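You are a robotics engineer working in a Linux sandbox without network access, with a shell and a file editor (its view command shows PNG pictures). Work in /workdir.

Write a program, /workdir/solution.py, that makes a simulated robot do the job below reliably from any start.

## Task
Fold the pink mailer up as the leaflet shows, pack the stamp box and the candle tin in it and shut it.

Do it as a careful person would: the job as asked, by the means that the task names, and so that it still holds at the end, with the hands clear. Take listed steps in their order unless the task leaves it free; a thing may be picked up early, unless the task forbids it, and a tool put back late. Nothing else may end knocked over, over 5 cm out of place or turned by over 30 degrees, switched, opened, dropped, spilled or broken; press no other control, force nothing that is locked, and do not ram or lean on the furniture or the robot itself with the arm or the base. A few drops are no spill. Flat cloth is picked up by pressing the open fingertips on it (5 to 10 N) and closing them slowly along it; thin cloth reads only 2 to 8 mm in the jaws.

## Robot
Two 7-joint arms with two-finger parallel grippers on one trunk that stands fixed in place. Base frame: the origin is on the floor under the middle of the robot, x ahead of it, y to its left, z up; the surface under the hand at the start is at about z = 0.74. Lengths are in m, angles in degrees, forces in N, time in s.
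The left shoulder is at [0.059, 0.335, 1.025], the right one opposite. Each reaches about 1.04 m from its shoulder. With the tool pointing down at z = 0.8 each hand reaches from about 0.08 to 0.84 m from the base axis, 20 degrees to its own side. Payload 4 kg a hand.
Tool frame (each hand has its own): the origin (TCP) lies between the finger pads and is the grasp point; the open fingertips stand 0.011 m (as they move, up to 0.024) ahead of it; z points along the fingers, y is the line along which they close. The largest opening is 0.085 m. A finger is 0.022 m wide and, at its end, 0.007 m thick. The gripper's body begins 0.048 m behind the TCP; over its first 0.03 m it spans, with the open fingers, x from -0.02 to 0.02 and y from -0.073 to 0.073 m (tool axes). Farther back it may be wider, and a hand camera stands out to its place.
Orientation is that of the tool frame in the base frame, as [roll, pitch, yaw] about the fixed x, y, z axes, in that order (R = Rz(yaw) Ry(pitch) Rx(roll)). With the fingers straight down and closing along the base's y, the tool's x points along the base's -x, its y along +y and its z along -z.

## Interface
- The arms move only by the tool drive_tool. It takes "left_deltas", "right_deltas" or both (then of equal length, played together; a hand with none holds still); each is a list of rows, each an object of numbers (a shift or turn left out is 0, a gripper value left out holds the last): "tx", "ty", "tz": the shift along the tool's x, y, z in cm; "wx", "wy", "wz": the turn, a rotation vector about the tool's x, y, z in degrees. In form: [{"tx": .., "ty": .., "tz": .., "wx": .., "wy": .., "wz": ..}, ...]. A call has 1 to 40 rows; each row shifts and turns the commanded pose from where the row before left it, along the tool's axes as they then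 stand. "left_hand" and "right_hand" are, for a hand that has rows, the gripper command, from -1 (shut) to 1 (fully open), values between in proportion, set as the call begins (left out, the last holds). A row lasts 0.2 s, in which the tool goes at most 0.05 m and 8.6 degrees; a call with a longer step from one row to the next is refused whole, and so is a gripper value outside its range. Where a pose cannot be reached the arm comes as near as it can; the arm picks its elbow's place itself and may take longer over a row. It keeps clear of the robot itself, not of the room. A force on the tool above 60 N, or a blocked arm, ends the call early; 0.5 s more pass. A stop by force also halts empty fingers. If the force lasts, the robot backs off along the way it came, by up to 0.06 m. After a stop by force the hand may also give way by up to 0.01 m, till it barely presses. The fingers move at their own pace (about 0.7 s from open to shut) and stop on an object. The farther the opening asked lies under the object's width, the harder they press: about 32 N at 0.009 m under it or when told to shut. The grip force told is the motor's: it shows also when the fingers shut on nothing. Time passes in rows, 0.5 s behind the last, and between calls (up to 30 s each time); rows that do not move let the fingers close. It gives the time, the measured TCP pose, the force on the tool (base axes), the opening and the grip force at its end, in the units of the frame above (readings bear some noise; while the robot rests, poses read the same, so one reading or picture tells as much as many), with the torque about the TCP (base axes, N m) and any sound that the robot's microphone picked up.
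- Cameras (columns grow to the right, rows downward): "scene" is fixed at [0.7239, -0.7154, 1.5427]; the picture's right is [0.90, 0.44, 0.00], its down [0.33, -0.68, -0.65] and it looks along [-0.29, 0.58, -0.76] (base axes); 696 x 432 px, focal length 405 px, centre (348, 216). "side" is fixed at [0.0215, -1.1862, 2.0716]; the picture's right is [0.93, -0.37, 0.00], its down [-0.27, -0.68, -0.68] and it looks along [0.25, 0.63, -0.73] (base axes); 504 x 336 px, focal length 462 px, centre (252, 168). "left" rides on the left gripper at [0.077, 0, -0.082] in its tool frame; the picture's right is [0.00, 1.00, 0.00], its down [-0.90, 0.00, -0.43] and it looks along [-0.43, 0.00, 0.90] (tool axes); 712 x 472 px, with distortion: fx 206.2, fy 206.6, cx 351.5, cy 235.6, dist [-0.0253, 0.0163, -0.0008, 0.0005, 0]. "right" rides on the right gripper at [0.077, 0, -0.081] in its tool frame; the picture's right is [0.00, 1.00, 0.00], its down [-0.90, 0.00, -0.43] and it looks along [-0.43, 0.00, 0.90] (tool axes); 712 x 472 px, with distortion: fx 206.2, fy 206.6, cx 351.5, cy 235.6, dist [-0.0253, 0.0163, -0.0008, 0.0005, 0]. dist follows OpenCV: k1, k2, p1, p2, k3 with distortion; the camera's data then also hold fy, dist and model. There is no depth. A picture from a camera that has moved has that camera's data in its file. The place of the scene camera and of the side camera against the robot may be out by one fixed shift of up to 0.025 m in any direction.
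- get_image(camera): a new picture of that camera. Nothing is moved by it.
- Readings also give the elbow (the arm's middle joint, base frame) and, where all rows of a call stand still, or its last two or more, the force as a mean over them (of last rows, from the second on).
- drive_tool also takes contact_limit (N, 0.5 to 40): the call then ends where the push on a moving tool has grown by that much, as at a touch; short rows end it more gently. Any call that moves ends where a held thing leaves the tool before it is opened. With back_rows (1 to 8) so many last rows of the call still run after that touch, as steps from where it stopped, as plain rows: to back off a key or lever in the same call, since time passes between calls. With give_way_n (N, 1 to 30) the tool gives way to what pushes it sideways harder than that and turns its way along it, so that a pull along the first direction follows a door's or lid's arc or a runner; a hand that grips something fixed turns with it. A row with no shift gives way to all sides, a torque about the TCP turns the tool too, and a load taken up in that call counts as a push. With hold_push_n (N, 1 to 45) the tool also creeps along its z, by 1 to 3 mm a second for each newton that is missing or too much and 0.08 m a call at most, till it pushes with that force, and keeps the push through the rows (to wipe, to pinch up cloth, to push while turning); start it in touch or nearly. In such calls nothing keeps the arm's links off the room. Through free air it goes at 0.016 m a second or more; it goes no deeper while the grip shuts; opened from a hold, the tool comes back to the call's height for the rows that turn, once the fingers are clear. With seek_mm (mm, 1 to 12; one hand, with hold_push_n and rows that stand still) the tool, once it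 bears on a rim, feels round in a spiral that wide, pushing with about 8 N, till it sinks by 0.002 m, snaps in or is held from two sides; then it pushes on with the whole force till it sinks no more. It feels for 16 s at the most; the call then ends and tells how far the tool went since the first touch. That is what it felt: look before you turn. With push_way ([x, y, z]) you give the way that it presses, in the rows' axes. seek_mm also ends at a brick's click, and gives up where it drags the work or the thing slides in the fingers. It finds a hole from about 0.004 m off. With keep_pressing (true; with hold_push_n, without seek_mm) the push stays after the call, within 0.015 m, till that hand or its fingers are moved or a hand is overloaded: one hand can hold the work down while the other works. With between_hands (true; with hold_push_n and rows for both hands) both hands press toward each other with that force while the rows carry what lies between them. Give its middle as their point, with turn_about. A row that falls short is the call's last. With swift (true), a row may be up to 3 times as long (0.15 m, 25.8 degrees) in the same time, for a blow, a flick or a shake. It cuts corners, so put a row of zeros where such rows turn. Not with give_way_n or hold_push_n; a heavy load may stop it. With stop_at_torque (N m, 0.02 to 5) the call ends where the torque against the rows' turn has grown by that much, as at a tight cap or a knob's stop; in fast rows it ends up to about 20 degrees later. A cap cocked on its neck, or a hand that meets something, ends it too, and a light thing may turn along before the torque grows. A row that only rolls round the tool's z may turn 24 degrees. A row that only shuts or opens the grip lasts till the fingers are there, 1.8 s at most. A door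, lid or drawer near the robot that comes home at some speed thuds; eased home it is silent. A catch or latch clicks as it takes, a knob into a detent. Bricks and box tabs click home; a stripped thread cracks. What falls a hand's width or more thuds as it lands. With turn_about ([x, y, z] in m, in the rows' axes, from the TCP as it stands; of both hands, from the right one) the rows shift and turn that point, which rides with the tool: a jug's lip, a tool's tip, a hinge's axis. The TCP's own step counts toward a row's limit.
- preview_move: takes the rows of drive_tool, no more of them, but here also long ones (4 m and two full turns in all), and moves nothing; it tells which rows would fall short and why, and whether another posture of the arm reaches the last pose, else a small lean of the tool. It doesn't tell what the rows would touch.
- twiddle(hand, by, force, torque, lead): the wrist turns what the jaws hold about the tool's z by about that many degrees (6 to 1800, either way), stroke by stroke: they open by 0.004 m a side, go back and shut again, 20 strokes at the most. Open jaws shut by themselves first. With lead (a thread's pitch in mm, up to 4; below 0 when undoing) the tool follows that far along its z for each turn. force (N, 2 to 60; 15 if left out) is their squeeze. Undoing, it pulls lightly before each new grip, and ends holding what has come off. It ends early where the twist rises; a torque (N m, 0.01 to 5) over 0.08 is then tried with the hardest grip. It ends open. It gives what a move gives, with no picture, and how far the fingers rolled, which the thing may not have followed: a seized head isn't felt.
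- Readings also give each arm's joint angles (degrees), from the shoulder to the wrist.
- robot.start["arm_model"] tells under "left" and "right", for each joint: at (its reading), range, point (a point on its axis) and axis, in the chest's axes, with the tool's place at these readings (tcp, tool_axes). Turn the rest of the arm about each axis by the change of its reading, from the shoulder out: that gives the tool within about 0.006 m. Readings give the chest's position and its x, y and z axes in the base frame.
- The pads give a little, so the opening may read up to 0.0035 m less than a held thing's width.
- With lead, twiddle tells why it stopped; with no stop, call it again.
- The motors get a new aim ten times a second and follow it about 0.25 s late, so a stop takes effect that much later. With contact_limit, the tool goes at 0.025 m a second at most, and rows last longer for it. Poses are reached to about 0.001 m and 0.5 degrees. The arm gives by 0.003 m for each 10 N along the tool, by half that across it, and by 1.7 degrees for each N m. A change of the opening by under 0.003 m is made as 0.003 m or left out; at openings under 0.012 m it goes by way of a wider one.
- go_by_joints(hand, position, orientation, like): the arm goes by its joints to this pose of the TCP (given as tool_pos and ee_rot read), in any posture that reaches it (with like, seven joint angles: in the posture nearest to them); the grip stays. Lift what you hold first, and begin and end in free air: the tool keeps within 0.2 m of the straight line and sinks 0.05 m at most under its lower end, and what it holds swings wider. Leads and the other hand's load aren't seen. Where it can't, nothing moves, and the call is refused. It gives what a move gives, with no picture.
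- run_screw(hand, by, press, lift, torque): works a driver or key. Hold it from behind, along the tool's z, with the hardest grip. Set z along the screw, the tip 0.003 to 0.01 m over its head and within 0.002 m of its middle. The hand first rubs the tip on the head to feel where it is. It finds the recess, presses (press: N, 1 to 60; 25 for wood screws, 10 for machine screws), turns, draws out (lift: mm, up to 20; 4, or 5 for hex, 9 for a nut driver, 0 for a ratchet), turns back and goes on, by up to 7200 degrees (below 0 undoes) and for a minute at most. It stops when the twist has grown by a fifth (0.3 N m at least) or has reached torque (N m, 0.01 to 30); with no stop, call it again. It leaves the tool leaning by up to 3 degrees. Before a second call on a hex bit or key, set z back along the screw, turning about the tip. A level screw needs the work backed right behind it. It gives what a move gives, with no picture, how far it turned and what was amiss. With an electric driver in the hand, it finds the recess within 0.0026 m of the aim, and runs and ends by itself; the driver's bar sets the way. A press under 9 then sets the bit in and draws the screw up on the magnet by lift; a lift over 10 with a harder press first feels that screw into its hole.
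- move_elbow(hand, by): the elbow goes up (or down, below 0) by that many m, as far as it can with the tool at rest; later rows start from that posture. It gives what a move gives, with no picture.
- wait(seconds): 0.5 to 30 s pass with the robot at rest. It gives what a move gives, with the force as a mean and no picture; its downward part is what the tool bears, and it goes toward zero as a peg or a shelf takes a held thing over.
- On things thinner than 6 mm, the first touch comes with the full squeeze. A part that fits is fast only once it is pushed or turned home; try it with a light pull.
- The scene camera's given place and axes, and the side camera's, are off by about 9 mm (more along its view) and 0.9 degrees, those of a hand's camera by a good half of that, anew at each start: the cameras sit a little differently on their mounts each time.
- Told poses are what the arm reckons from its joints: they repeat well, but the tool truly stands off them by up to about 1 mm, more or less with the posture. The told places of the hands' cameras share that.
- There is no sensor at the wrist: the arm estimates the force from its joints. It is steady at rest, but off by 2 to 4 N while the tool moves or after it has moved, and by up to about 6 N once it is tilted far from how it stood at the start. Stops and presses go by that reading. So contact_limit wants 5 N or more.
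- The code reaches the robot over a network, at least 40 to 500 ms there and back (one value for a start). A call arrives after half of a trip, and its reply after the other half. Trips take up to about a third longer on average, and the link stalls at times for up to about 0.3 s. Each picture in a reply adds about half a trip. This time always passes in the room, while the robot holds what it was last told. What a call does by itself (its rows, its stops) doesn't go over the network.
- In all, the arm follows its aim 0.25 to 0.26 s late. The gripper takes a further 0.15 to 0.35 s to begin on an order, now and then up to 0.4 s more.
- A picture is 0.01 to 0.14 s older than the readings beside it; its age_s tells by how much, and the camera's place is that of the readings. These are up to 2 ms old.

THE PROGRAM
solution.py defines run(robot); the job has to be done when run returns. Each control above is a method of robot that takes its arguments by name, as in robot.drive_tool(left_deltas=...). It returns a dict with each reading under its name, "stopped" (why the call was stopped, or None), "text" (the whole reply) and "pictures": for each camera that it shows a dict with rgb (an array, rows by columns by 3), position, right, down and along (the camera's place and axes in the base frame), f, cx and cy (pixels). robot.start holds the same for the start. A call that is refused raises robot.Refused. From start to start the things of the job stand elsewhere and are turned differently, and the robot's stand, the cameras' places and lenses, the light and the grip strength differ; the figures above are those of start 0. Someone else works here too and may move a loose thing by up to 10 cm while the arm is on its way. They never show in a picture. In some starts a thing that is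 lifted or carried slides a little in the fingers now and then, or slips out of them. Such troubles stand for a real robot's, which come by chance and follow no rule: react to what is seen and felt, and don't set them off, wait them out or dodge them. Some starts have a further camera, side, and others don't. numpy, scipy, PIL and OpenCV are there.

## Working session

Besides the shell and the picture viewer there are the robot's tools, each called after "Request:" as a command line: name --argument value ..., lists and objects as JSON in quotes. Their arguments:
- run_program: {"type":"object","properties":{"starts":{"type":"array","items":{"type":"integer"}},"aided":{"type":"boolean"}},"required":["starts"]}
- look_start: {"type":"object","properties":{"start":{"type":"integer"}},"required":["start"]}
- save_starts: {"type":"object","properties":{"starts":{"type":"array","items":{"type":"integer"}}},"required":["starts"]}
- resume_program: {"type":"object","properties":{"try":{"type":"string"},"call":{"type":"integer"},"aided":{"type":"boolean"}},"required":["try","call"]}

Start 0 reads:
time: 0.0
left_tool_pos: [0.5108, 0.1838, 1.0443]
left_ee_rot: [-180.0, 0.0, 179.9]
left_ft_force: [0.0, 0.0, 0.0]
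left_torque: [0.0, 0.0, 0.0]
left_width: 0.0852
left_grip_force: 0.1
left_joint angles: [-9.9, 30.0, -47.2, 76.3, 21.7, 82.7, 144.0]
left_elbow: [0.262, 0.373, 1.3911]
right_tool_pos: [0.5119, -0.3616, 1.0121]
right_ee_rot: [180.0, 0.0, -180.0]
right_ft_force: [0.0, 0.0, 0.0]
right_torque: [0.0, 0.0, 0.0]
right_width: 0.0852
right_grip_force: 0.0
right_joint angles: [29.7, 26.7, 52.1, 87.5, -21.4, 76.3, -155.4]
right_elbow: [0.2319, -0.241, 1.3979]
chest position: [0.0001, 0.0, 1.0249]
chest axes: [[1.0, 0.0, 0.0], [0.0, 1.0, 0.0], [0.0, 0.0, 1.0]]
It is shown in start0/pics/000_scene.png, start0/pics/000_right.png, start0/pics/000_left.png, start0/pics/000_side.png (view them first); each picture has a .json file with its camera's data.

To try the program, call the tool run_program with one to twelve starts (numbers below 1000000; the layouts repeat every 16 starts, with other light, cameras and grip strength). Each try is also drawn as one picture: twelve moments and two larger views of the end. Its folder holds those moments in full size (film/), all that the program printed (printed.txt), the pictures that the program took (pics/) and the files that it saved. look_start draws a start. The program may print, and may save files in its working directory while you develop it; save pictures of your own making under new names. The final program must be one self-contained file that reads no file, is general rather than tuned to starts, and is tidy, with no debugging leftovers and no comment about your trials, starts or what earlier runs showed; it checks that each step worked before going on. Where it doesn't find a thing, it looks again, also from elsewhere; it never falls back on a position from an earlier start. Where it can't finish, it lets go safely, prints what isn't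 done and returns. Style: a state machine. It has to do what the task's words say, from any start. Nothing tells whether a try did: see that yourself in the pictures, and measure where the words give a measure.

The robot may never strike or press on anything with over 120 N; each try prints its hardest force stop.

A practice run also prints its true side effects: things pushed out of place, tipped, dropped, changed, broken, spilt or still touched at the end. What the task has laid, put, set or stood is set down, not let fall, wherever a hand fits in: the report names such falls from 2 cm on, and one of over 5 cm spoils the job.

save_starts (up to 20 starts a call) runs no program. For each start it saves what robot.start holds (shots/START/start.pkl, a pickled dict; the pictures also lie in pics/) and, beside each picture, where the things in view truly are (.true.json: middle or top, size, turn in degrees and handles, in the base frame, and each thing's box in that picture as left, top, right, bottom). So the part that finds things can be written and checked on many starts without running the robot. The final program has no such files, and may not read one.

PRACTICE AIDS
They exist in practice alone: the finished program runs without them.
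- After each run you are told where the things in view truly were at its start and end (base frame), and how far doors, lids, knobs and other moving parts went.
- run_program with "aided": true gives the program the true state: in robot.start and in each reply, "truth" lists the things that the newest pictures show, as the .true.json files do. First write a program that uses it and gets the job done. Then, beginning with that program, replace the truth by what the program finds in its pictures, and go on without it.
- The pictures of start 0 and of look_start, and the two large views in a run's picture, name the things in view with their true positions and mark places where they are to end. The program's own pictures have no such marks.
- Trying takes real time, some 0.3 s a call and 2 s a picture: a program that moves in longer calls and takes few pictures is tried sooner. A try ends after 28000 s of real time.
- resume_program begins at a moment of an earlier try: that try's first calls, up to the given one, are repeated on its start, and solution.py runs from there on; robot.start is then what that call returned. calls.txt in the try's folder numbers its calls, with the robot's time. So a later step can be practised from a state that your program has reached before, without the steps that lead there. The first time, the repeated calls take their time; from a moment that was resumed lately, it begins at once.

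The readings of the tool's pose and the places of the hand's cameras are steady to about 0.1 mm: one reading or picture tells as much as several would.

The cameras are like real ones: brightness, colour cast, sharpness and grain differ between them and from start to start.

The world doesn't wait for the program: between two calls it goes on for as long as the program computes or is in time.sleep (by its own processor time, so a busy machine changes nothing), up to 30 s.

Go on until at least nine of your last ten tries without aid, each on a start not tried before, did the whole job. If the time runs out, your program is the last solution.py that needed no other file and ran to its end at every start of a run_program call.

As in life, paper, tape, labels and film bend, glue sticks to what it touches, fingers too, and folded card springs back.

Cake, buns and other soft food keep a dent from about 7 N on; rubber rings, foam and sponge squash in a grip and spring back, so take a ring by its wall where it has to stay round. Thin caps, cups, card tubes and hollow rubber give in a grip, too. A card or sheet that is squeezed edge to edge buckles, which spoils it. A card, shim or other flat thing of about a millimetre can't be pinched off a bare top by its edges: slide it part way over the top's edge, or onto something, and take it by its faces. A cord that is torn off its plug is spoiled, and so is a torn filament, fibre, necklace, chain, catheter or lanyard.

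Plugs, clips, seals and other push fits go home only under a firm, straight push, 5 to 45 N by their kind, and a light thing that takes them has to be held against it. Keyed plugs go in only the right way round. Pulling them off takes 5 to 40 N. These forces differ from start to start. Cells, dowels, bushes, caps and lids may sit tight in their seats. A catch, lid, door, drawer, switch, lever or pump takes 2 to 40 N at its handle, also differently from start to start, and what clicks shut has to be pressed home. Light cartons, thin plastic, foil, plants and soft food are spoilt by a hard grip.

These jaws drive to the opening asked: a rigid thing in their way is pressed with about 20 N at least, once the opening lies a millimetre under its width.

```bash
cd /workdir; ls -laR . | head -50; cat start0/pics/*.json; nproc; python3 -V
```

```text
.:
total 16
drwxr-xr-x  4 agent agent 4096 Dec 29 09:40 .
drwxr-xr-x 22 root  root  4096 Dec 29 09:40 ..
drwxr-xr-x  2 agent agent 4096 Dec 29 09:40 pics
drwxr-xr-x  3 agent agent 4096 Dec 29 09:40 start0

./pics:
total 8
drwxr-xr-x 2 agent agent 4096 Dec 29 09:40 .
drwxr-xr-x 4 agent agent 4096 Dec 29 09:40 ..

./start0:
total 12
drwxr-xr-x 3 agent agent 4096 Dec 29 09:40 .
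drwxr-xr-x 4 agent agent 4096 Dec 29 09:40 ..
drwxr-xr-x 2 agent agent 4096 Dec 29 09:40 pics

./start0/pics:
total 1660
drwxr-xr-x 2 agent agent   4096 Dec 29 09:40 .
drwxr-xr-x 3 agent agent   4096 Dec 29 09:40 ..
-rw-r--r-- 1 agent agent    275 Jan  1  1970 000_left.json
-rw-r--r-- 1 agent agent 455361 Jan  1  1970 000_left.png
-rw-r--r-- 1 agent agent    275 Jan  1  1970 000_right.json
-rw-r--r-- 1 agent agent 418438 Jan  1  1970 000_right.png
-rw-r--r-- 1 agent agent    197 Jan  1  1970 000_scene.json
-rw-r--r-- 1 agent agent 519753 Jan  1  1970 000_scene.png
-rw-r--r-- 1 agent agent    199 Jan  1  1970 000_side.json
-rw-r--r-- 1 agent agent 274270 Jan  1  1970 000_side.png
{"position": [0.4339, 0.1839, 1.1261], "right": [0.0004, 1.0, -0.0017], "down": [0.9027, 0.0003, 0.4304], "along": [0.4304, -0.0017, -0.9027], "f": 206.2, "cx": 351.5, "cy": 235.6, "fy": 206.6, "dist": [-0.0253, 0.0163, -0.0008, 0.0005, 0], "model": "radial", "age_s": 0.023}{"position": [0.4348, -0.3611, 1.0927], "right": [-0.0011, 1.0, -0.0008], "down": [0.9024, 0.0013, 0.431], "along": [0.431, -0.0002, -0.9024], "f": 206.2, "cx": 351.5, "cy": 235.6, "fy": 206.6, "dist": [-0.0253, 0.0163, -0.0008, 0.0005, 0], "model": "radial", "age_s": 0.023}{"position": [0.7239, -0.7154, 1.5427], "right": [0.8984, 0.4392, 0.0], "down": [0.3339, -0.6831, -0.6495], "along": [-0.2852, 0.5835, -0.7604], "f": 404.9, "cx": 348.0, "cy": 216.0, "age_s": 0.02}{"position": [0.0215, -1.1862, 2.0716], "right": [0.9295, -0.3687, 0.0], "down": [-0.2704, -0.6818, -0.6797], "along": [0.2506, 0.6318, -0.7335], "f": 461.6, "cx": 252.0, "cy": 168.0, "age_s": 0.031}2
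Python 3.13.15
```

View /workdir/start0/pics/000_scene.png

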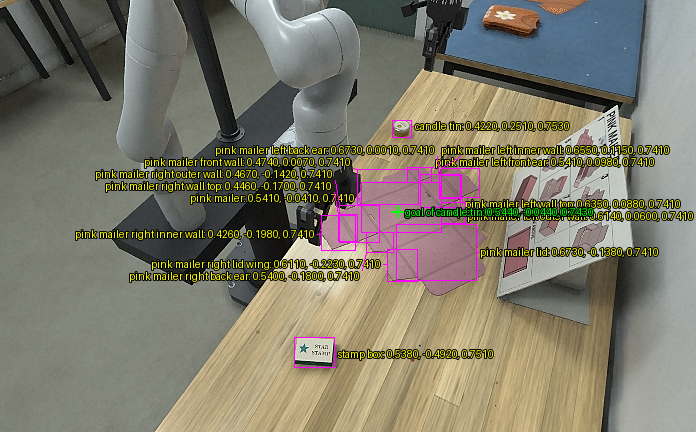

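View /workdir/start0/pics/000_right.png

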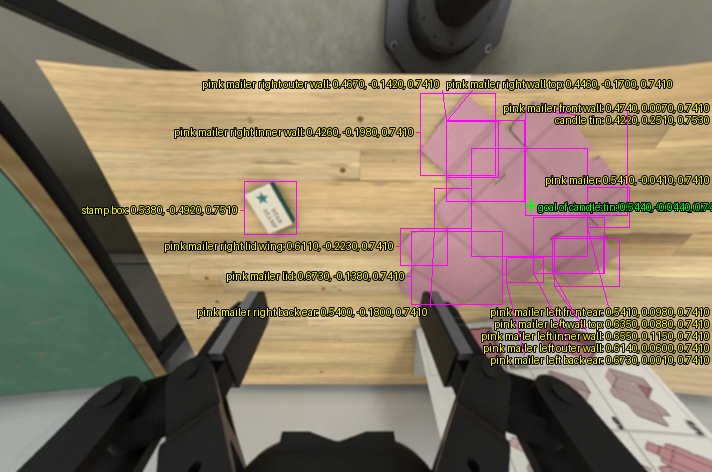

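View /workdir/start0/pics/000_left.png

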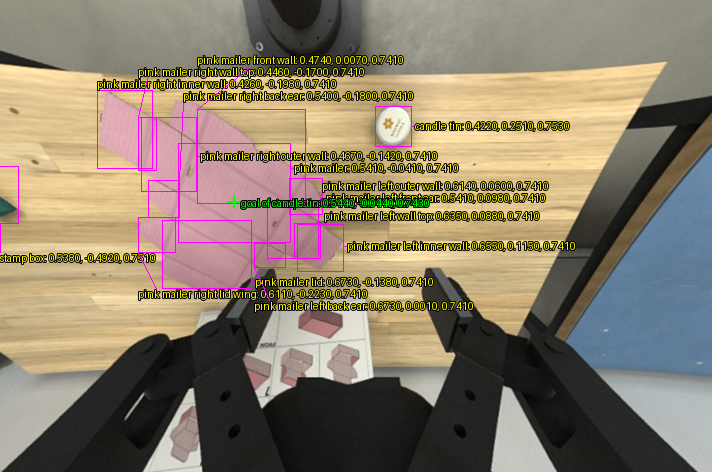

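View /workdir/start0/pics/000_side.png

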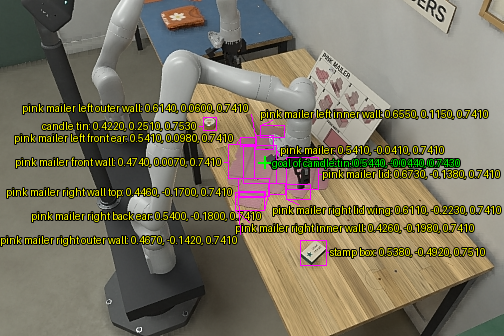

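Request:
save_starts --starts '[0,1,2,3,4,5,6,7,8,9,10,11,12,13,14,15]'

```text
shots/0: start.pkl, pics/000_scene.true.json, pics/000_right.true.json, pics/000_left.true.json, pics/000_side.true.json
shots/1: start.pkl, pics/000_scene.true.json, pics/000_right.true.json, pics/000_left.true.json, pics/000_side.true.json
shots/2: start.pkl, pics/000_scene.true.json, pics/000_right.true.json, pics/000_left.true.json, pics/000_side.true.json
shots/3: start.pkl, pics/000_scene.true.json, pics/000_right.true.json, pics/000_left.true.json, pics/000_side.true.json
shots/4: start.pkl, pics/000_scene.true.json, pics/000_right.true.json, pics/000_left.true.json, pics/000_side.true.json
shots/5: start.pkl, pics/000_scene.true.json, pics/000_right.true.json, pics/000_left.true.json, pics/000_side.true.json
shots/6: start.pkl, pics/000_scene.true.json, pics/000_right.true.json, pics/000_left.true.json, pics/000_side.true.json
shots/7: start.pkl, pics/000_scene.true.json, pics/000_right.true.json, pics/000_left.true.json, pics/000_side.true.json
shots/8: start.pkl, pics/000_scene.true.json, pics/000_right.true.json, pics/000_left.true.json, pics/000_side.true.json
shots/9: start.pkl, pics/000_scene.true.json, pics/000_right.true.json, pics/000_left.true.json, pics/000_side.true.json
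shots/10: start.pkl, pics/000_scene.true.json, pics/000_right.true.json, pics/000_left.true.json, pics/000_side.true.json
shots/11: start.pkl, pics/000_scene.true.json, pics/000_right.true.json, pics/000_left.true.json, pics/000_side.true.json
shots/12: start.pkl, pics/000_scene.true.json, pics/000_right.true.json, pics/000_left.true.json, pics/000_side.true.json
shots/13: start.pkl, pics/000_scene.true.json, pics/000_right.true.json, pics/000_left.true.json, pics/000_side.true.json
shots/14: start.pkl, pics/000_scene.true.json, pics/000_right.true.json, pics/000_left.true.json, pics/000_side.true.json
shots/15: start.pkl, pics/000_scene.true.json, pics/000_right.true.json, pics/000_left.true.json, pics/000_side.true.json
```

```bash
cd /workdir; ls shots/0/pics; cat shots/0/pics/000_scene.true.json; echo; cat shots/0/pics/000_left.true.json; python3 -c "
import pickle
d=pickle.load(open('shots/0/start.pkl','rb'))
for k,v in d.items():
    if k=='pictures':
        for c,p in v.items(): print(c,{a:(b.shape if a=='rgb' else b) for a,b in p.items()})
    else: print(k,v)
"; pip list 2>/dev/null
```

```text
000_left.json
000_left.png
000_left.true.json
000_right.json
000_right.png
000_right.true.json
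000_scene.json
000_scene.png
000_scene.true.json
000_side.json
000_side.png
000_side.true.json
{"time_s": 0.0, "things": [{"name": "pink mailer", "centre": [0.541, -0.041, 0.741], "size": [0.186, 0.103, 0.003], "yaw": -126.0, "tilt": 0, "foot_top_z": [0.74, 0.743], "box": [361, 182, 441, 232]}, {"name": "stamp box", "centre": [0.538, -0.492, 0.751], "size": [0.075, 0.048, 0.022], "yaw": 23.0, "tilt": 0, "foot_top_z": [0.74, 0.762], "box": [294, 337, 334, 367]}, {"name": "pink mailer inside", "top": [0.544, -0.044, 0.743], "size": [0.142, 0.076], "yaw": -126.0}, {"name": "candle tin", "centre": [0.422, 0.251, 0.753], "size": [0.056, 0.056, 0.027], "yaw": 154.0, "tilt": 0, "foot_top_z": [0.74, 0.767], "box": [392, 120, 411, 137]}, {"name": "pink mailer left front ear", "centre": [0.541, 0.098, 0.741], "handles": [[0.554, 0.109, 0.741]], "moves": "turns", "axis": [0.81, -0.59, 0.0], "pivot": [0.526, 0.081, 0.741], "now": -0.0, "shut_open": [90.0, 0.0], "box": [407, 167, 431, 182]}, {"name": "pink mailer right lid wing", "centre": [0.611, -0.223, 0.741], "handles": [[0.605, -0.247, 0.741]], "moves": "turns", "axis": [-0.81, 0.59, 0.0], "pivot": [0.624, -0.204, 0.741], "now": 0.0, "shut_open": [90.0, 0.0], "box": [387, 249, 417, 281]}, {"name": "pink mailer right back ear", "centre": [0.54, -0.18, 0.741], "handles": [[0.527, -0.192, 0.741]], "moves": "turns", "axis": [-0.81, 0.59, 0.0], "pivot": [0.555, -0.163, 0.741], "now": 0.0, "shut_open": [90.0, 0.0], "box": [366, 232, 393, 252]}, {"name": "pink mailer right inner wall", "centre": [0.426, -0.198, 0.741], "handles": [[0.412, -0.217, 0.741]], "moves": "turns", "axis": [-0.81, 0.59, 0.0], "pivot": [0.444, -0.173, 0.741], "now": -0.0, "shut_open": [90.0, 0.0], "box": [321, 215, 355, 250]}, {"name": "pink mailer right wall top",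 "centre": [0.446, -0.17, 0.741], "moves": "turns", "axis": [-0.81, 0.59, 0.0], "pivot": [0.448, -0.167, 0.741], "now": -0.0, "shut_open": [90.0, 0.0], "box": [338, 214, 357, 241]}, {"name": "pink mailer left wall top", "centre": [0.635, 0.088, 0.741], "moves": "turns", "axis": [0.81, -0.59, 0.0], "pivot": [0.633, 0.085, 0.741], "now": -0.0, "shut_open": [90.0, 0.0], "box": [439, 175, 461, 198]}, {"name": "pink mailer left inner wall", "centre": [0.655, 0.115, 0.741], "handles": [[0.669, 0.134, 0.741]], "moves": "turns", "axis": [0.81, -0.59, 0.0], "pivot": [0.637, 0.09, 0.741], "now": -0.0, "shut_open": [90.0, 0.0], "box": [441, 168, 479, 197]}, {"name": "pink mailer left outer wall", "centre": [0.614, 0.06, 0.741], "moves": "turns", "axis": [0.81, -0.59, 0.0], "pivot": [0.596, 0.034, 0.741], "now": -0.0, "shut_open": [90.0, 0.0], "box": [420, 174, 460, 207]}, {"name": "pink mailer right outer wall", "centre": [0.467, -0.142, 0.741], "moves": "turns", "axis": [-0.81, 0.59, 0.0], "pivot": [0.485, -0.117, 0.741], "now": -0.0, "shut_open": [90.0, 0.0], "box": [339, 205, 379, 242]}, {"name": "pink mailer front wall", "centre": [0.474, 0.007, 0.741], "moves": "turns", "axis": [0.59, 0.81, 0.0], "pivot": [0.499, -0.011, 0.741], "now": 0.0, "shut_open": [90.0, 0.0], "box": [357, 169, 418, 204]}, {"name": "pink mailer lid", "centre": [0.673, -0.138, 0.741], "moves": "turns", "axis": [-0.59, -0.81, 0.0], "pivot": [0.633, -0.109, 0.741], "now": -0.0, "shut_open": [90.0, 0.0], "box": [396, 224, 476, 280]}, {"name": "pink mailer left back ear", "centre": [0.673, 0.001, 0.741], "handles": [[0.68, 0.017, 0.741]], "moves": "turns", "axis": [0.81, -0.59, 0.0], "pivot": [0.661, -0.018, 0.741], "now": 0.0, "shut_open": [90.0, 0.0], "box": [441, 202, 465, 223]}]}
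{"time_s": 0.0, "things": [{"name": "pink mailer", "centre": [0.541, -0.041, 0.741], "size": [0.186, 0.103, 0.003], "yaw": -126.0, "tilt": 0, "foot_top_z": [0.74, 0.743], "box": [178, 143, 290, 242]}, {"name": "stamp box", "centre": [0.538, -0.492, 0.751], "size": [0.075, 0.048, 0.022], "yaw": 23.0, "tilt": 0, "foot_top_z": [0.74, 0.762], "box": [-101, 166, 18, 223]}, {"name": "pink mailer inside", "top": [0.544, -0.044, 0.743], "size": [0.142, 0.076], "yaw": -126.0}, {"name": "candle tin", "centre": [0.422, 0.251, 0.753], "size": [0.056, 0.056, 0.027], "yaw": 154.0, "tilt": 0, "foot_top_z": [0.74, 0.767], "box": [375, 106, 411, 146]}, {"name": "pink mailer left front ear", "centre": [0.541, 0.098, 0.741], "handles": [[0.554, 0.109, 0.741]], "moves": "turns", "axis": [0.81, -0.59, 0.0], "pivot": [0.526, 0.081, 0.741], "now": -0.0, "shut_open": [90.0, 0.0], "box": [289, 178, 322, 214]}, {"name": "pink mailer right lid wing", "centre": [0.611, -0.223, 0.741], "handles": [[0.605, -0.247, 0.741]], "moves": "turns", "axis": [-0.81, 0.59, 0.0], "pivot": [0.624, -0.204, 0.741], "now": 0.0, "shut_open": [90.0, 0.0], "box": [138, 217, 175, 252]}, {"name": "pink mailer right back ear", "centre": [0.54, -0.18, 0.741], "handles": [[0.527, -0.192, 0.741]], "moves": "turns", "axis": [-0.81, 0.59, 0.0], "pivot": [0.555, -0.163, 0.741], "now": 0.0, "shut_open": [90.0, 0.0], "box": [148, 180, 179, 217]}, {"name": "pink mailer right inner wall", "centre": [0.426, -0.198, 0.741], "handles": [[0.412, -0.217, 0.741]], "moves": "turns", "axis": [-0.81, 0.59, 0.0], "pivot": [0.444, -0.173, 0.741], "now": -0.0, "shut_open": [90.0, 0.0], "box": [97, 90, 152, 168]}, {"name": "pink mailer right wall top", "centre": [0.446, -0.17, 0.741], "moves": "turns", "axis": [-0.81, 0.59, 0.0], "pivot": [0.448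, -0.167, 0.741], "now": -0.0, "shut_open": [90.0, 0.0], "box": [138, 117, 156, 170]}, {"name": "pink mailer left wall top", "centre": [0.635, 0.088, 0.741], "moves": "turns", "axis": [0.81, -0.59, 0.0], "pivot": [0.633, 0.085, 0.741], "now": -0.0, "shut_open": [90.0, 0.0], "box": [294, 223, 320, 258]}, {"name": "pink mailer left inner wall", "centre": [0.655, 0.115, 0.741], "handles": [[0.669, 0.134, 0.741]], "moves": "turns", "axis": [0.81, -0.59, 0.0], "pivot": [0.637, 0.09, 0.741], "now": -0.0, "shut_open": [90.0, 0.0], "box": [297, 224, 343, 271]}, {"name": "pink mailer left outer wall", "centre": [0.614, 0.06, 0.741], "moves": "turns", "axis": [0.81, -0.59, 0.0], "pivot": [0.596, 0.034, 0.741], "now": -0.0, "shut_open": [90.0, 0.0], "box": [267, 204, 318, 258]}, {"name": "pink mailer right outer wall", "centre": [0.467, -0.142, 0.741], "moves": "turns", "axis": [-0.81, 0.59, 0.0], "pivot": [0.485, -0.117, 0.741], "now": -0.0, "shut_open": [90.0, 0.0], "box": [141, 117, 196, 191]}, {"name": "pink mailer front wall", "centre": [0.474, 0.007, 0.741], "moves": "turns", "axis": [0.59, 0.81, 0.0], "pivot": [0.499, -0.011, 0.741], "now": 0.0, "shut_open": [90.0, 0.0], "box": [197, 109, 305, 203]}, {"name": "pink mailer lid", "centre": [0.673, -0.138, 0.741], "moves": "turns", "axis": [-0.59, -0.81, 0.0], "pivot": [0.633, -0.109, 0.741], "now": -0.0, "shut_open": [90.0, 0.0], "box": [162, 220, 251, 288]}, {"name": "pink mailer left back ear", "centre": [0.673, 0.001, 0.741], "handles": [[0.68, 0.017, 0.741]], "moves": "turns", "axis": [0.81, -0.59, 0.0], "pivot": [0.661, -0.018, 0.741], "now": 0.0, "shut_open": [90.0, 0.0], "box": [254, 243, 285, 267]}]}stopped None
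text time: 0.0
left_tool_pos: [0.5108, 0.1838, 1.0443]
left_ee_rot: [-180.0, 0.0, 179.9]
left_ft_force: [0.0, 0.0, 0.0]
left_torque: [0.0, 0.0, 0.0]
left_width: 0.0852
left_grip_force: 0.1
left_joint angles: [-9.9, 30.0, -47.2, 76.3, 21.7, 82.7, 144.0]
left_elbow: [0.262, 0.373, 1.3911]
right_tool_pos: [0.5119, -0.3616, 1.0121]
right_ee_rot: [180.0, 0.0, -180.0]
right_ft_force: [0.0, 0.0, 0.0]
right_torque: [0.0, 0.0, 0.0]
right_width: 0.0852
right_grip_force: 0.0
right_joint angles: [29.7, 26.7, 52.1, 87.5, -21.4, 76.3, -155.4]
right_elbow: [0.2319, -0.241, 1.3979]
chest position: [0.0001, 0.0, 1.0249]
chest axes: [[1.0, 0.0, 0.0], [0.0, 1.0, 0.0], [0.0, 0.0, 1.0]]
time 0.0
left_tool_pos [0.5108, 0.1838, 1.0443]
left_ee_rot [-180.0, 0.0, 179.9]
left_ft_force [0.0, 0.0, 0.0]
left_torque [0.0, 0.0, 0.0]
left_width 0.0852
left_grip_force 0.1
left_joint angles [-9.9, 30.0, -47.2, 76.3, 21.7, 82.7, 144.0]
left_elbow [0.262, 0.373, 1.3911]
right_tool_pos [0.5119, -0.3616, 1.0121]
right_ee_rot [180.0, 0.0, -180.0]
right_ft_force [0.0, 0.0, 0.0]
right_torque [0.0, 0.0, 0.0]
right_width 0.0852
right_grip_force 0.0
right_joint angles [29.7, 26.7, 52.1, 87.5, -21.4, 76.3, -155.4]
right_elbow [0.2319, -0.241, 1.3979]
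chest position [0.0001, 0.0, 1.0249]
chest axes [[1.0, 0.0, 0.0], [0.0, 1.0, 0.0], [0.0, 0.0, 1.0]]
scene {'position': array([ 0.7239, -0.7154,  1.5427]), 'right': array([0.8984, 0.4392, 0.    ]), 'down': array([ 0.3339, -0.6831, -0.6495]), 'along': array([-0.2852,  0.5835, -0.7604]), 'f': 404.9, 'cx': 348.0, 'cy': 216.0, 'age_s': 0.02, 'rgb': (432, 696, 3)}
right {'position': array([ 0.4348, -0.3611,  1.0927]), 'right': array([-1.1e-03,  1.0e+00, -8.0e-04]), 'down': array([0.9024, 0.0013, 0.431 ]), 'along': array([ 4.310e-01, -2.000e-04, -9.024e-01]), 'f': 206.2, 'cx': 351.5, 'cy': 235.6, 'fy': 206.6, 'dist': array([-0.0253,  0.0163, -0.0008,  0.0005,  0.    ]), 'model': 'radial', 'age_s': 0.023, 'rgb': (472, 712, 3)}
left {'position': array([0.4339, 0.1839, 1.1261]), 'right': array([ 4.0e-04,  1.0e+00, -1.7e-03]), 'down': array([9.027e-01, 3.000e-04, 4.304e-01]), 'along': array([ 0.4304, -0.0017, -0.9027]), 'f': 206.2, 'cx': 351.5, 'cy': 235.6, 'fy': 206.6, 'dist': array([-0.0253,  0.0163, -0.0008,  0.0005,  0.    ]), 'model': 'radial', 'age_s': 0.023, 'rgb': (472, 712, 3)}
side {'position': array([ 0.0215, -1.1862,  2.0716]), 'right': array([ 0.9295, -0.3687,  0.    ]), 'down': array([-0.2704, -0.6818, -0.6797]), 'along': array([ 0.2506,  0.6318, -0.7335]), 'f': 461.6, 'cx': 252.0, 'cy': 168.0, 'age_s': 0.031, 'rgb': (336, 504, 3)}
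arm_model {'left': {'at': [-9.88, 30.05, -47.2, 76.35, 21.7, 82.73, 144.0], 'range': [[-175.0, 175.0], [-126.0, 126.0], [-175.0, 175.0], [2.0, 145.0], [-175.0, 175.0], [-117.0, 117.0], [-175.0, 175.0]], 'point': [[0.06, 0.33, -0.1284], [0.0591, 0.3353, 0.0], [0.1618, 0.3596, 0.1821], [0.2623, 0.3728, 0.3666], [0.4262, 0.2461, 0.3426], [0.511, 0.184, 0.3292], [0.5109, 0.1838, 0.1617]], 'axis': [[0.0, 0.0, -1.0], [-0.1716, 0.9852, 0.0], [0.4933, 0.0859, 0.8656], [0.5092, 0.7783, -0.3674], [0.8018, -0.5841, -0.1263], [0.5888, 0.8083, -0.0007], [-0.0002, -0.0007, -1.0]], 'slides': [False, False, False, False, False, False, False], 'tcp': [0.5108, 0.1837, 0.0197], 'tool_axes': [[-1.0, 0.0013, 0.0002], [0.0013, 1.0, -0.0007], [-0.0002, -0.0007, -1.0]]}, 'right': {'at': [29.74, 26.71, 52.14, 87.53, -21.45, 76.26, -155.43], 'range': [[-175.0, 175.0], [-126.0, 126.0], [-175.0, 175.0], [2.0, 145.0], [-175.0, 175.0], [-117.0, 117.0], [-175.0, 175.0]], 'point': [[0.06, -0.33, -0.1284], [0.0627, -0.3347, 0.0], [0.1479, -0.2933, 0.1879], [0.232, -0.2408, 0.3736], [0.4182, -0.3192, 0.3219], [0.5118, -0.3618, 0.2968], [0.512, -0.3617, 0.1293]], 'axis': [[0.0, 0.0, 1.0], [-0.4961, 0.8683, 0.0], [-0.3903, -0.223, -0.8933], [0.3079, 0.8828, -0.3549], [-0.8837, 0.4036, 0.2372], [0.4155, 0.9096, 0.0003], [-0.0005, -0.0001, 1.0]], 'slides': [False, False, False, False, False, False, False], 'tcp': [0.5121, -0.3616, -0.0127], 'tool_axes': [[-1.0, -0.0004, -0.0005], [-0.0004, 1.0, 0.0001], [0.0005, 0.0001, -1.0]]}}
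```

View /workdir/shots/0/pics/000_scene.png

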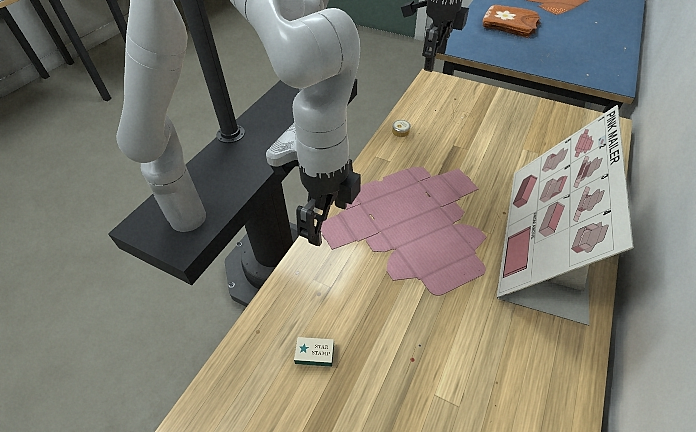

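```bash
cd /workdir; mkdir -p dev; cat > dev/mont.py <<'E'
import sys
from PIL import Image, ImageDraw
def mont(files,out,cols=3,scale=1.0,labels=None):
    ims=[Image.open(f).convert('RGB') if isinstance(f,str) else f for f in files]
    ims=[i.resize((int(i.width*scale),int(i.height*scale)),Image.LANCZOS) for i in ims]
    w=max(i.width for i in ims);h=max(i.height for i in ims)
    rows=(len(ims)+cols-1)//cols
    M=Image.new('RGB',(w*cols,h*rows))
    d=ImageDraw.Draw(M)
    for k,i in enumerate(ims):
        M.paste(i,((k%cols)*w,(k//cols)*h))
        d.text(((k%cols)*w+3,(k//cols)*h+3),str(labels[k] if labels else (files[k][-30:] if isinstance(files[k],str) else k)),fill=(255,255,0))
    M.save(out)
if __name__=='__main__':
    mont(sys.argv[4:],sys.argv[1],int(sys.argv[2]),float(sys.argv[3]))
E
python3 dev/mont.py dev/m.png 4 0.7 $(for i in $(seq 0 15); do echo shots/$i/pics/000_scene.png; done)
python3 - <<'E'
import json,glob,pickle
import numpy as np
for s in range(16):
    T={}
    for f in glob.glob(f'shots/{s}/pics/*.true.json'):
        for t in json.load(open(f))['things']: T[t['name']]=t
    d=pickle.load(open(f'shots/{s}/start.pkl','rb'))
    print(s,d['left_tool_pos'],d['right_tool_pos'],d['chest position'],list(d['pictures']))
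    for n,t in T.items():
        if 'size' in t: print('   ',n,t.get('centre',t.get('top')),t['size'],t['yaw'],t.get('foot_top_z'))
E
```

```text
0 [0.5108, 0.1838, 1.0443] [0.5119, -0.3616, 1.0121] [0.0001, 0.0, 1.0249] ['scene', 'right', 'left', 'side']
    pink mailer [0.541, -0.041, 0.741] [0.186, 0.103, 0.003] -126.0 [0.74, 0.743]
    stamp box [0.538, -0.492, 0.751] [0.075, 0.048, 0.022] 23.0 [0.74, 0.762]
    pink mailer inside [0.544, -0.044, 0.743] [0.142, 0.076] -126.0 None
    candle tin [0.422, 0.251, 0.753] [0.056, 0.056, 0.027] 154.0 [0.74, 0.767]
1 [0.5159, 0.1698, 1.0394] [0.4947, -0.3852, 0.9863] [-0.0002, 0.0001, 1.0247] ['scene', 'right', 'left', 'side']
    pink mailer [0.435, -0.005, 0.741] [0.186, 0.103, 0.003] -168.0 [0.74, 0.743]
    stamp box [0.44, -0.518, 0.751] [0.075, 0.048, 0.022] 160.0 [0.74, 0.762]
    pink mailer inside [0.436, -0.009, 0.743] [0.142, 0.076] -168.0 None
    candle tin [0.352, 0.171, 0.753] [0.056, 0.056, 0.027] -23.0 [0.74, 0.767]
2 [0.5128, 0.3203, 1.037] [0.4419, -0.1292, 1.0754] [-0.0001, -0.0001, 1.0249] ['scene', 'right', 'left', 'side']
    pink mailer [0.428, 0.06, 0.741] [0.186, 0.103, 0.003] -35.0 [0.74, 0.743]
    stamp box [0.454, -0.33, 0.751] [0.075, 0.048, 0.022] -64.0 [0.74, 0.762]
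    pink mailer inside [0.43, 0.063, 0.743] [0.142, 0.076] -35.0 None
    candle tin [0.367, 0.279, 0.753] [0.056, 0.056, 0.027] -53.0 [0.74, 0.767]
3 [0.4936, 0.2271, 1.0261] [0.5008, -0.2131, 1.06] [0.0001, -0.0, 1.0246] ['scene', 'right', 'left', 'side']
    pink mailer [0.401, 0.022, 0.741] [0.186, 0.103, 0.003] -130.0 [0.74, 0.743]
    stamp box [0.559, -0.287, 0.751] [0.075, 0.048, 0.022] 130.0 [0.74, 0.762]
    pink mailer inside [0.404, 0.019, 0.743] [0.142, 0.076] -130.0 None
    candle tin [0.437, 0.236, 0.753] [0.056, 0.056, 0.027] 149.0 [0.74, 0.767]
4 [0.5167, 0.1686, 1.0085] [0.4375, -0.3217, 1.0587] [0.0, -0.0002, 1.0249] ['scene', 'right', 'left', 'side']
    pink mailer [0.443, -0.052, 0.741] [0.186, 0.103, 0.003] -134.0 [0.74, 0.743]
    stamp box [0.534, -0.404, 0.751] [0.075, 0.048, 0.022] -114.0 [0.74, 0.762]
    pink mailer inside [0.446, -0.055, 0.743] [0.142, 0.076] -134.0 None
    candle tin [0.364, 0.223, 0.753] [0.056, 0.056, 0.027] -179.0 [0.74, 0.767]
5 [0.5073, 0.1938, 1.0282] [0.4956, -0.2235, 0.9857] [-0.0, -0.0, 1.0249] ['scene', 'right', 'left', 'side']
    pink mailer [0.484, -0.087, 0.741] [0.186, 0.103, 0.003] -39.0 [0.74, 0.743]
    stamp box [0.441, -0.312, 0.751] [0.075, 0.048, 0.022] 43.0 [0.74, 0.762]
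    pink mailer inside [0.487, -0.084, 0.743] [0.142, 0.076] -39.0 None
    candle tin [0.586, 0.303, 0.753] [0.056, 0.056, 0.027] -121.0 [0.74, 0.767]
6 [0.4631, 0.2834, 1.0306] [0.4485, -0.1007, 1.0523] [-0.0, -0.0001, 1.0248] ['scene', 'right', 'left', 'side']
    pink mailer [0.52, 0.1, 0.741] [0.186, 0.103, 0.003] -161.0 [0.74, 0.743]
    stamp box [0.475, -0.228, 0.751] [0.075, 0.048, 0.022] 135.0 [0.74, 0.762]
    pink mailer inside [0.521, 0.096, 0.743] [0.142, 0.076] -161.0 None
    candle tin [0.485, 0.268, 0.753] [0.056, 0.056, 0.027] -172.0 [0.74, 0.767]
7 [0.4888, 0.3056, 1.0265] [0.3258, -0.553, 1.074] [0.0, 0.0001, 1.0248] ['scene', 'right', 'left', 'side']
    pink mailer [0.481, 0.04, 0.741] [0.186, 0.103, 0.003] -74.0 [0.74, 0.743]
    stamp box [0.653, -0.24, 0.751] [0.075, 0.048, 0.022] 98.0 [0.74, 0.762]
    pink mailer inside [0.485, 0.042, 0.743] [0.142, 0.076] -74.0 None
    candle tin [0.374, 0.282, 0.753] [0.056, 0.056, 0.027] 38.0 [0.74, 0.767]
8 [0.5358, 0.091, 0.9846] [0.4824, -0.3846, 1.0293] [-0.0, -0.0001, 1.0249] ['scene', 'right', 'left', 'side']
    pink mailer [0.417, -0.086, 0.741] [0.186, 0.103, 0.003] -106.0 [0.74, 0.743]
    stamp box [0.545, -0.42, 0.751] [0.075, 0.048, 0.022] -84.0 [0.74, 0.762]
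    pink mailer inside [0.421, -0.087, 0.743] [0.142, 0.076] -106.0 None
    candle tin [0.482, 0.219, 0.753] [0.056, 0.056, 0.027] 98.0 [0.74, 0.767]
9 [0.5015, 0.3752, 1.0817] [0.4564, -0.0569, 0.998] [0.0002, -0.0002, 1.025] ['scene', 'right', 'left', 'side']
    pink mailer [0.457, 0.104, 0.741] [0.186, 0.103, 0.003] -150.0 [0.74, 0.743]
    stamp box [0.561, -0.268, 0.751] [0.075, 0.048, 0.022] -122.0 [0.74, 0.762]
    pink mailer inside [0.459, 0.101, 0.743] [0.142, 0.076] -150.0 None
    candle tin [0.486, 0.485, 0.753] [0.056, 0.056, 0.027] -22.0 [0.74, 0.767]
10 [0.5125, 0.3616, 1.0422] [0.5262, -0.1364, 1.0117] [0.0, -0.0, 1.0247] ['scene', 'right', 'left', 'side']
    pink mailer [0.396, 0.057, 0.741] [0.186, 0.103, 0.003] -50.0 [0.74, 0.743]
    stamp box [0.273, -0.226, 0.751] [0.075, 0.048, 0.022] -96.0 [0.74, 0.762]
    pink mailer inside [0.4, 0.06, 0.743] [0.142, 0.076] -50.0 None
    candle tin [0.365, 0.284, 0.753] [0.056, 0.056, 0.027] 39.0 [0.74, 0.767]
11 [0.4877, 0.2395, 1.0741] [0.4923, -0.2308, 1.055] [-0.0, 0.0001, 1.0248] ['scene', 'right', 'left', 'side']
    pink mailer [0.501, -0.019, 0.741] [0.186, 0.103, 0.003] -167.0 [0.74, 0.743]
    stamp box [0.452, -0.334, 0.751] [0.075, 0.048, 0.022] 78.0 [0.74, 0.762]
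    pink mailer inside [0.502, -0.023, 0.743] [0.142, 0.076] -167.0 None
    candle tin [0.435, 0.338, 0.753] [0.056, 0.056, 0.027] -166.0 [0.74, 0.767]
12 [0.4982, 0.2169, 1.0159] [0.5633, -0.319, 0.9874] [-0.0001, 0.0, 1.0248] ['scene', 'right', 'left', 'side']
    pink mailer [0.508, 0.009, 0.741] [0.186, 0.103, 0.003] -149.0 [0.74, 0.743]
    stamp box [0.37, -0.367, 0.751] [0.075, 0.048, 0.022] -92.0 [0.74, 0.762]
    pink mailer inside [0.51, 0.005, 0.743] [0.142, 0.076] -149.0 None
    candle tin [0.454, 0.3, 0.753] [0.056, 0.056, 0.027] -69.0 [0.74, 0.767]
13 [0.4512, 0.0888, 1.0538] [0.4907, -0.2338, 1.0356] [0.0001, -0.0001, 1.0247] ['scene', 'right', 'left', 'side']
    pink mailer [0.468, -0.052, 0.741] [0.186, 0.103, 0.003] -43.0 [0.74, 0.743]
    stamp box [0.495, -0.313, 0.751] [0.075, 0.048, 0.022] -150.0 [0.74, 0.762]
    pink mailer inside [0.471, -0.049, 0.743] [0.142, 0.076] -43.0 None
    candle tin [0.462, 0.191, 0.753] [0.056, 0.056, 0.027] 72.0 [0.74, 0.767]
14 [0.507, 0.1951, 1.0528] [0.5171, -0.1675, 0.9998] [0.0, 0.0001, 1.0248] ['scene', 'right', 'left', 'side']
    pink mailer [0.47, -0.011, 0.741] [0.186, 0.103, 0.003] 0.0 [0.74, 0.743]
    stamp box [0.434, -0.288, 0.751] [0.075, 0.048, 0.022] 23.0 [0.74, 0.762]
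    pink mailer inside [0.47, -0.007, 0.743] [0.142, 0.076] 0.0 None
    candle tin [0.383, 0.423, 0.753] [0.056, 0.056, 0.027] -175.0 [0.74, 0.767]
15 [0.4341, 0.1501, 1.0685] [0.468, -0.2762, 1.0176] [0.0002, 0.0, 1.0249] ['scene', 'right', 'left', 'side']
    pink mailer [0.576, -0.045, 0.741] [0.186, 0.103, 0.003] 25.0 [0.74, 0.743]
    stamp box [0.468, -0.396, 0.751] [0.075, 0.048, 0.022] -66.0 [0.74, 0.762]
    pink mailer inside [0.575, -0.041, 0.743] [0.142, 0.076] 25.0 None
    candle tin [0.496, 0.386, 0.753] [0.056, 0.056, 0.027] -145.0 [0.74, 0.767]
```

View /workdir/dev/m.png

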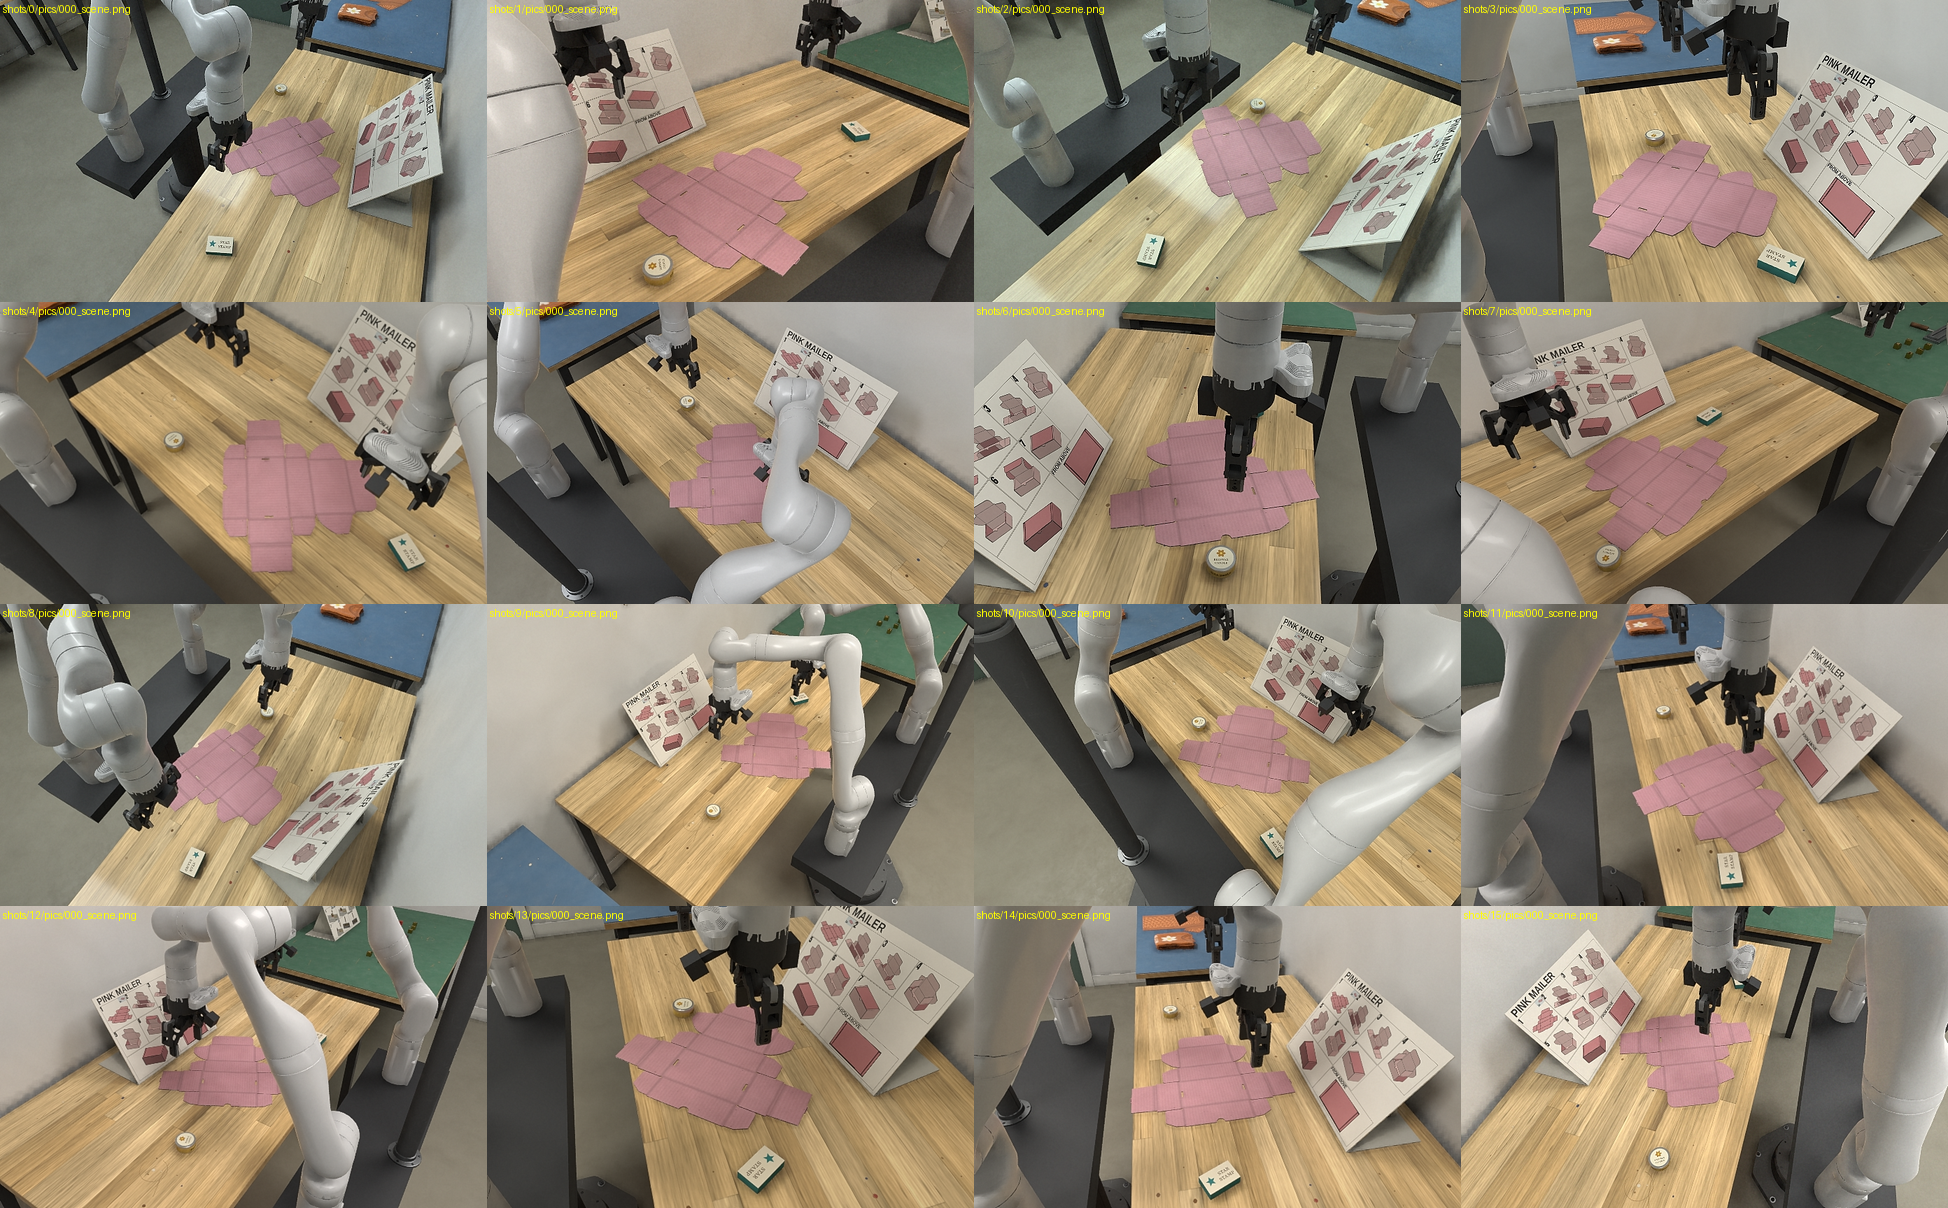

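```bash
cd /workdir; cat > dev/lib0.py <<'E'
import numpy as np, cv2, time, pickle
from scipy.spatial.transform import Rotation as Rot
def rpy(a): return Rot.from_euler('xyz',a,degrees=True).as_matrix()
def Rz(a): return Rot.from_euler('z',a,degrees=True).as_matrix()
def Ry(a): return Rot.from_euler('y',a,degrees=True).as_matrix()
def Rx(a): return Rot.from_euler('x',a,degrees=True).as_matrix()
DOWN=np.diag([-1.,1,-1])
def row(p0,R0,p1,R1):
    d=R0.T@(p1-p0)*100; w=Rot.from_matrix(R0.T@R1).as_rotvec(degrees=True)
    return dict(tx=float(d[0]),ty=float(d[1]),tz=float(d[2]),wx=float(w[0]),wy=float(w[1]),wz=float(w[2]))
class Bot:
    def __init__(s,robot):
        s.r=robot; s.last=robot.start
    def pose(s,h): return np.array(s.last[h+'_tool_pos']),rpy(s.last[h+'_ee_rot'])
    def move(s,h,p,R,step=0.045,astep=8,grip=None,**kw):
        p0,R0=s.pose(h); p=np.array(p,float)
        w=Rot.from_matrix(R0.T@R).as_rotvec()
        n=max(1,int(np.ceil(max(np.linalg.norm(p-p0)/step,np.degrees(np.linalg.norm(w))/astep))))
        P=[(p0+(p-p0)*k/n,R0@Rot.from_rotvec(w*k/n).as_matrix()) for k in range(n+1)]
        rows=[row(*P[k],*P[k+1]) for k in range(n)]
        for i in range(0,n,40):
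            a={h+'_deltas':rows[i:i+40]}
            if grip is not None: a[h+'_hand']=grip
            s.last=s.r.drive_tool(**a,**kw)
        return s.last
E
cat dev/lib0.py > solution.py; cat >> solution.py <<'E'
def run(robot):
    b=Bot(robot)
    b.move('left',[0.45,0.35,1.05],DOWN)
    r=b.move('right',[0.55,-0.06,1.0],DOWN)
    print(r['text'],r.keys(),r['pictures'].keys())
    g=robot.get_image(camera='right'); print(g.keys(),g['text'])
    for p,a in [([0.66,-0.06,0.95],-25),([0.72,0.03,0.97],-20),([0.72,-0.13,0.97],-20),([0.72,-0.13,0.89],-20),([0.72,0.03,0.89],-20)]:
        r=b.move('right',p,Ry(a)@DOWN)
        print(r['right_tool_pos'],r['stopped'])
        robot.get_image(camera='right')
    b.move('right',[0.55,-0.06,0.95],DOWN)
    for p in [[0.54,-0.04,0.87],[0.54,-0.04,0.79],[0.46,-0.16,0.79],[0.66,-0.13,0.79],[0.5,0.04,0.79]]:
        r=b.move('right',p,Rz(-36)@Ry(15)@DOWN)
        robot.get_image(camera='right')
E
```

```text
(no output)
```

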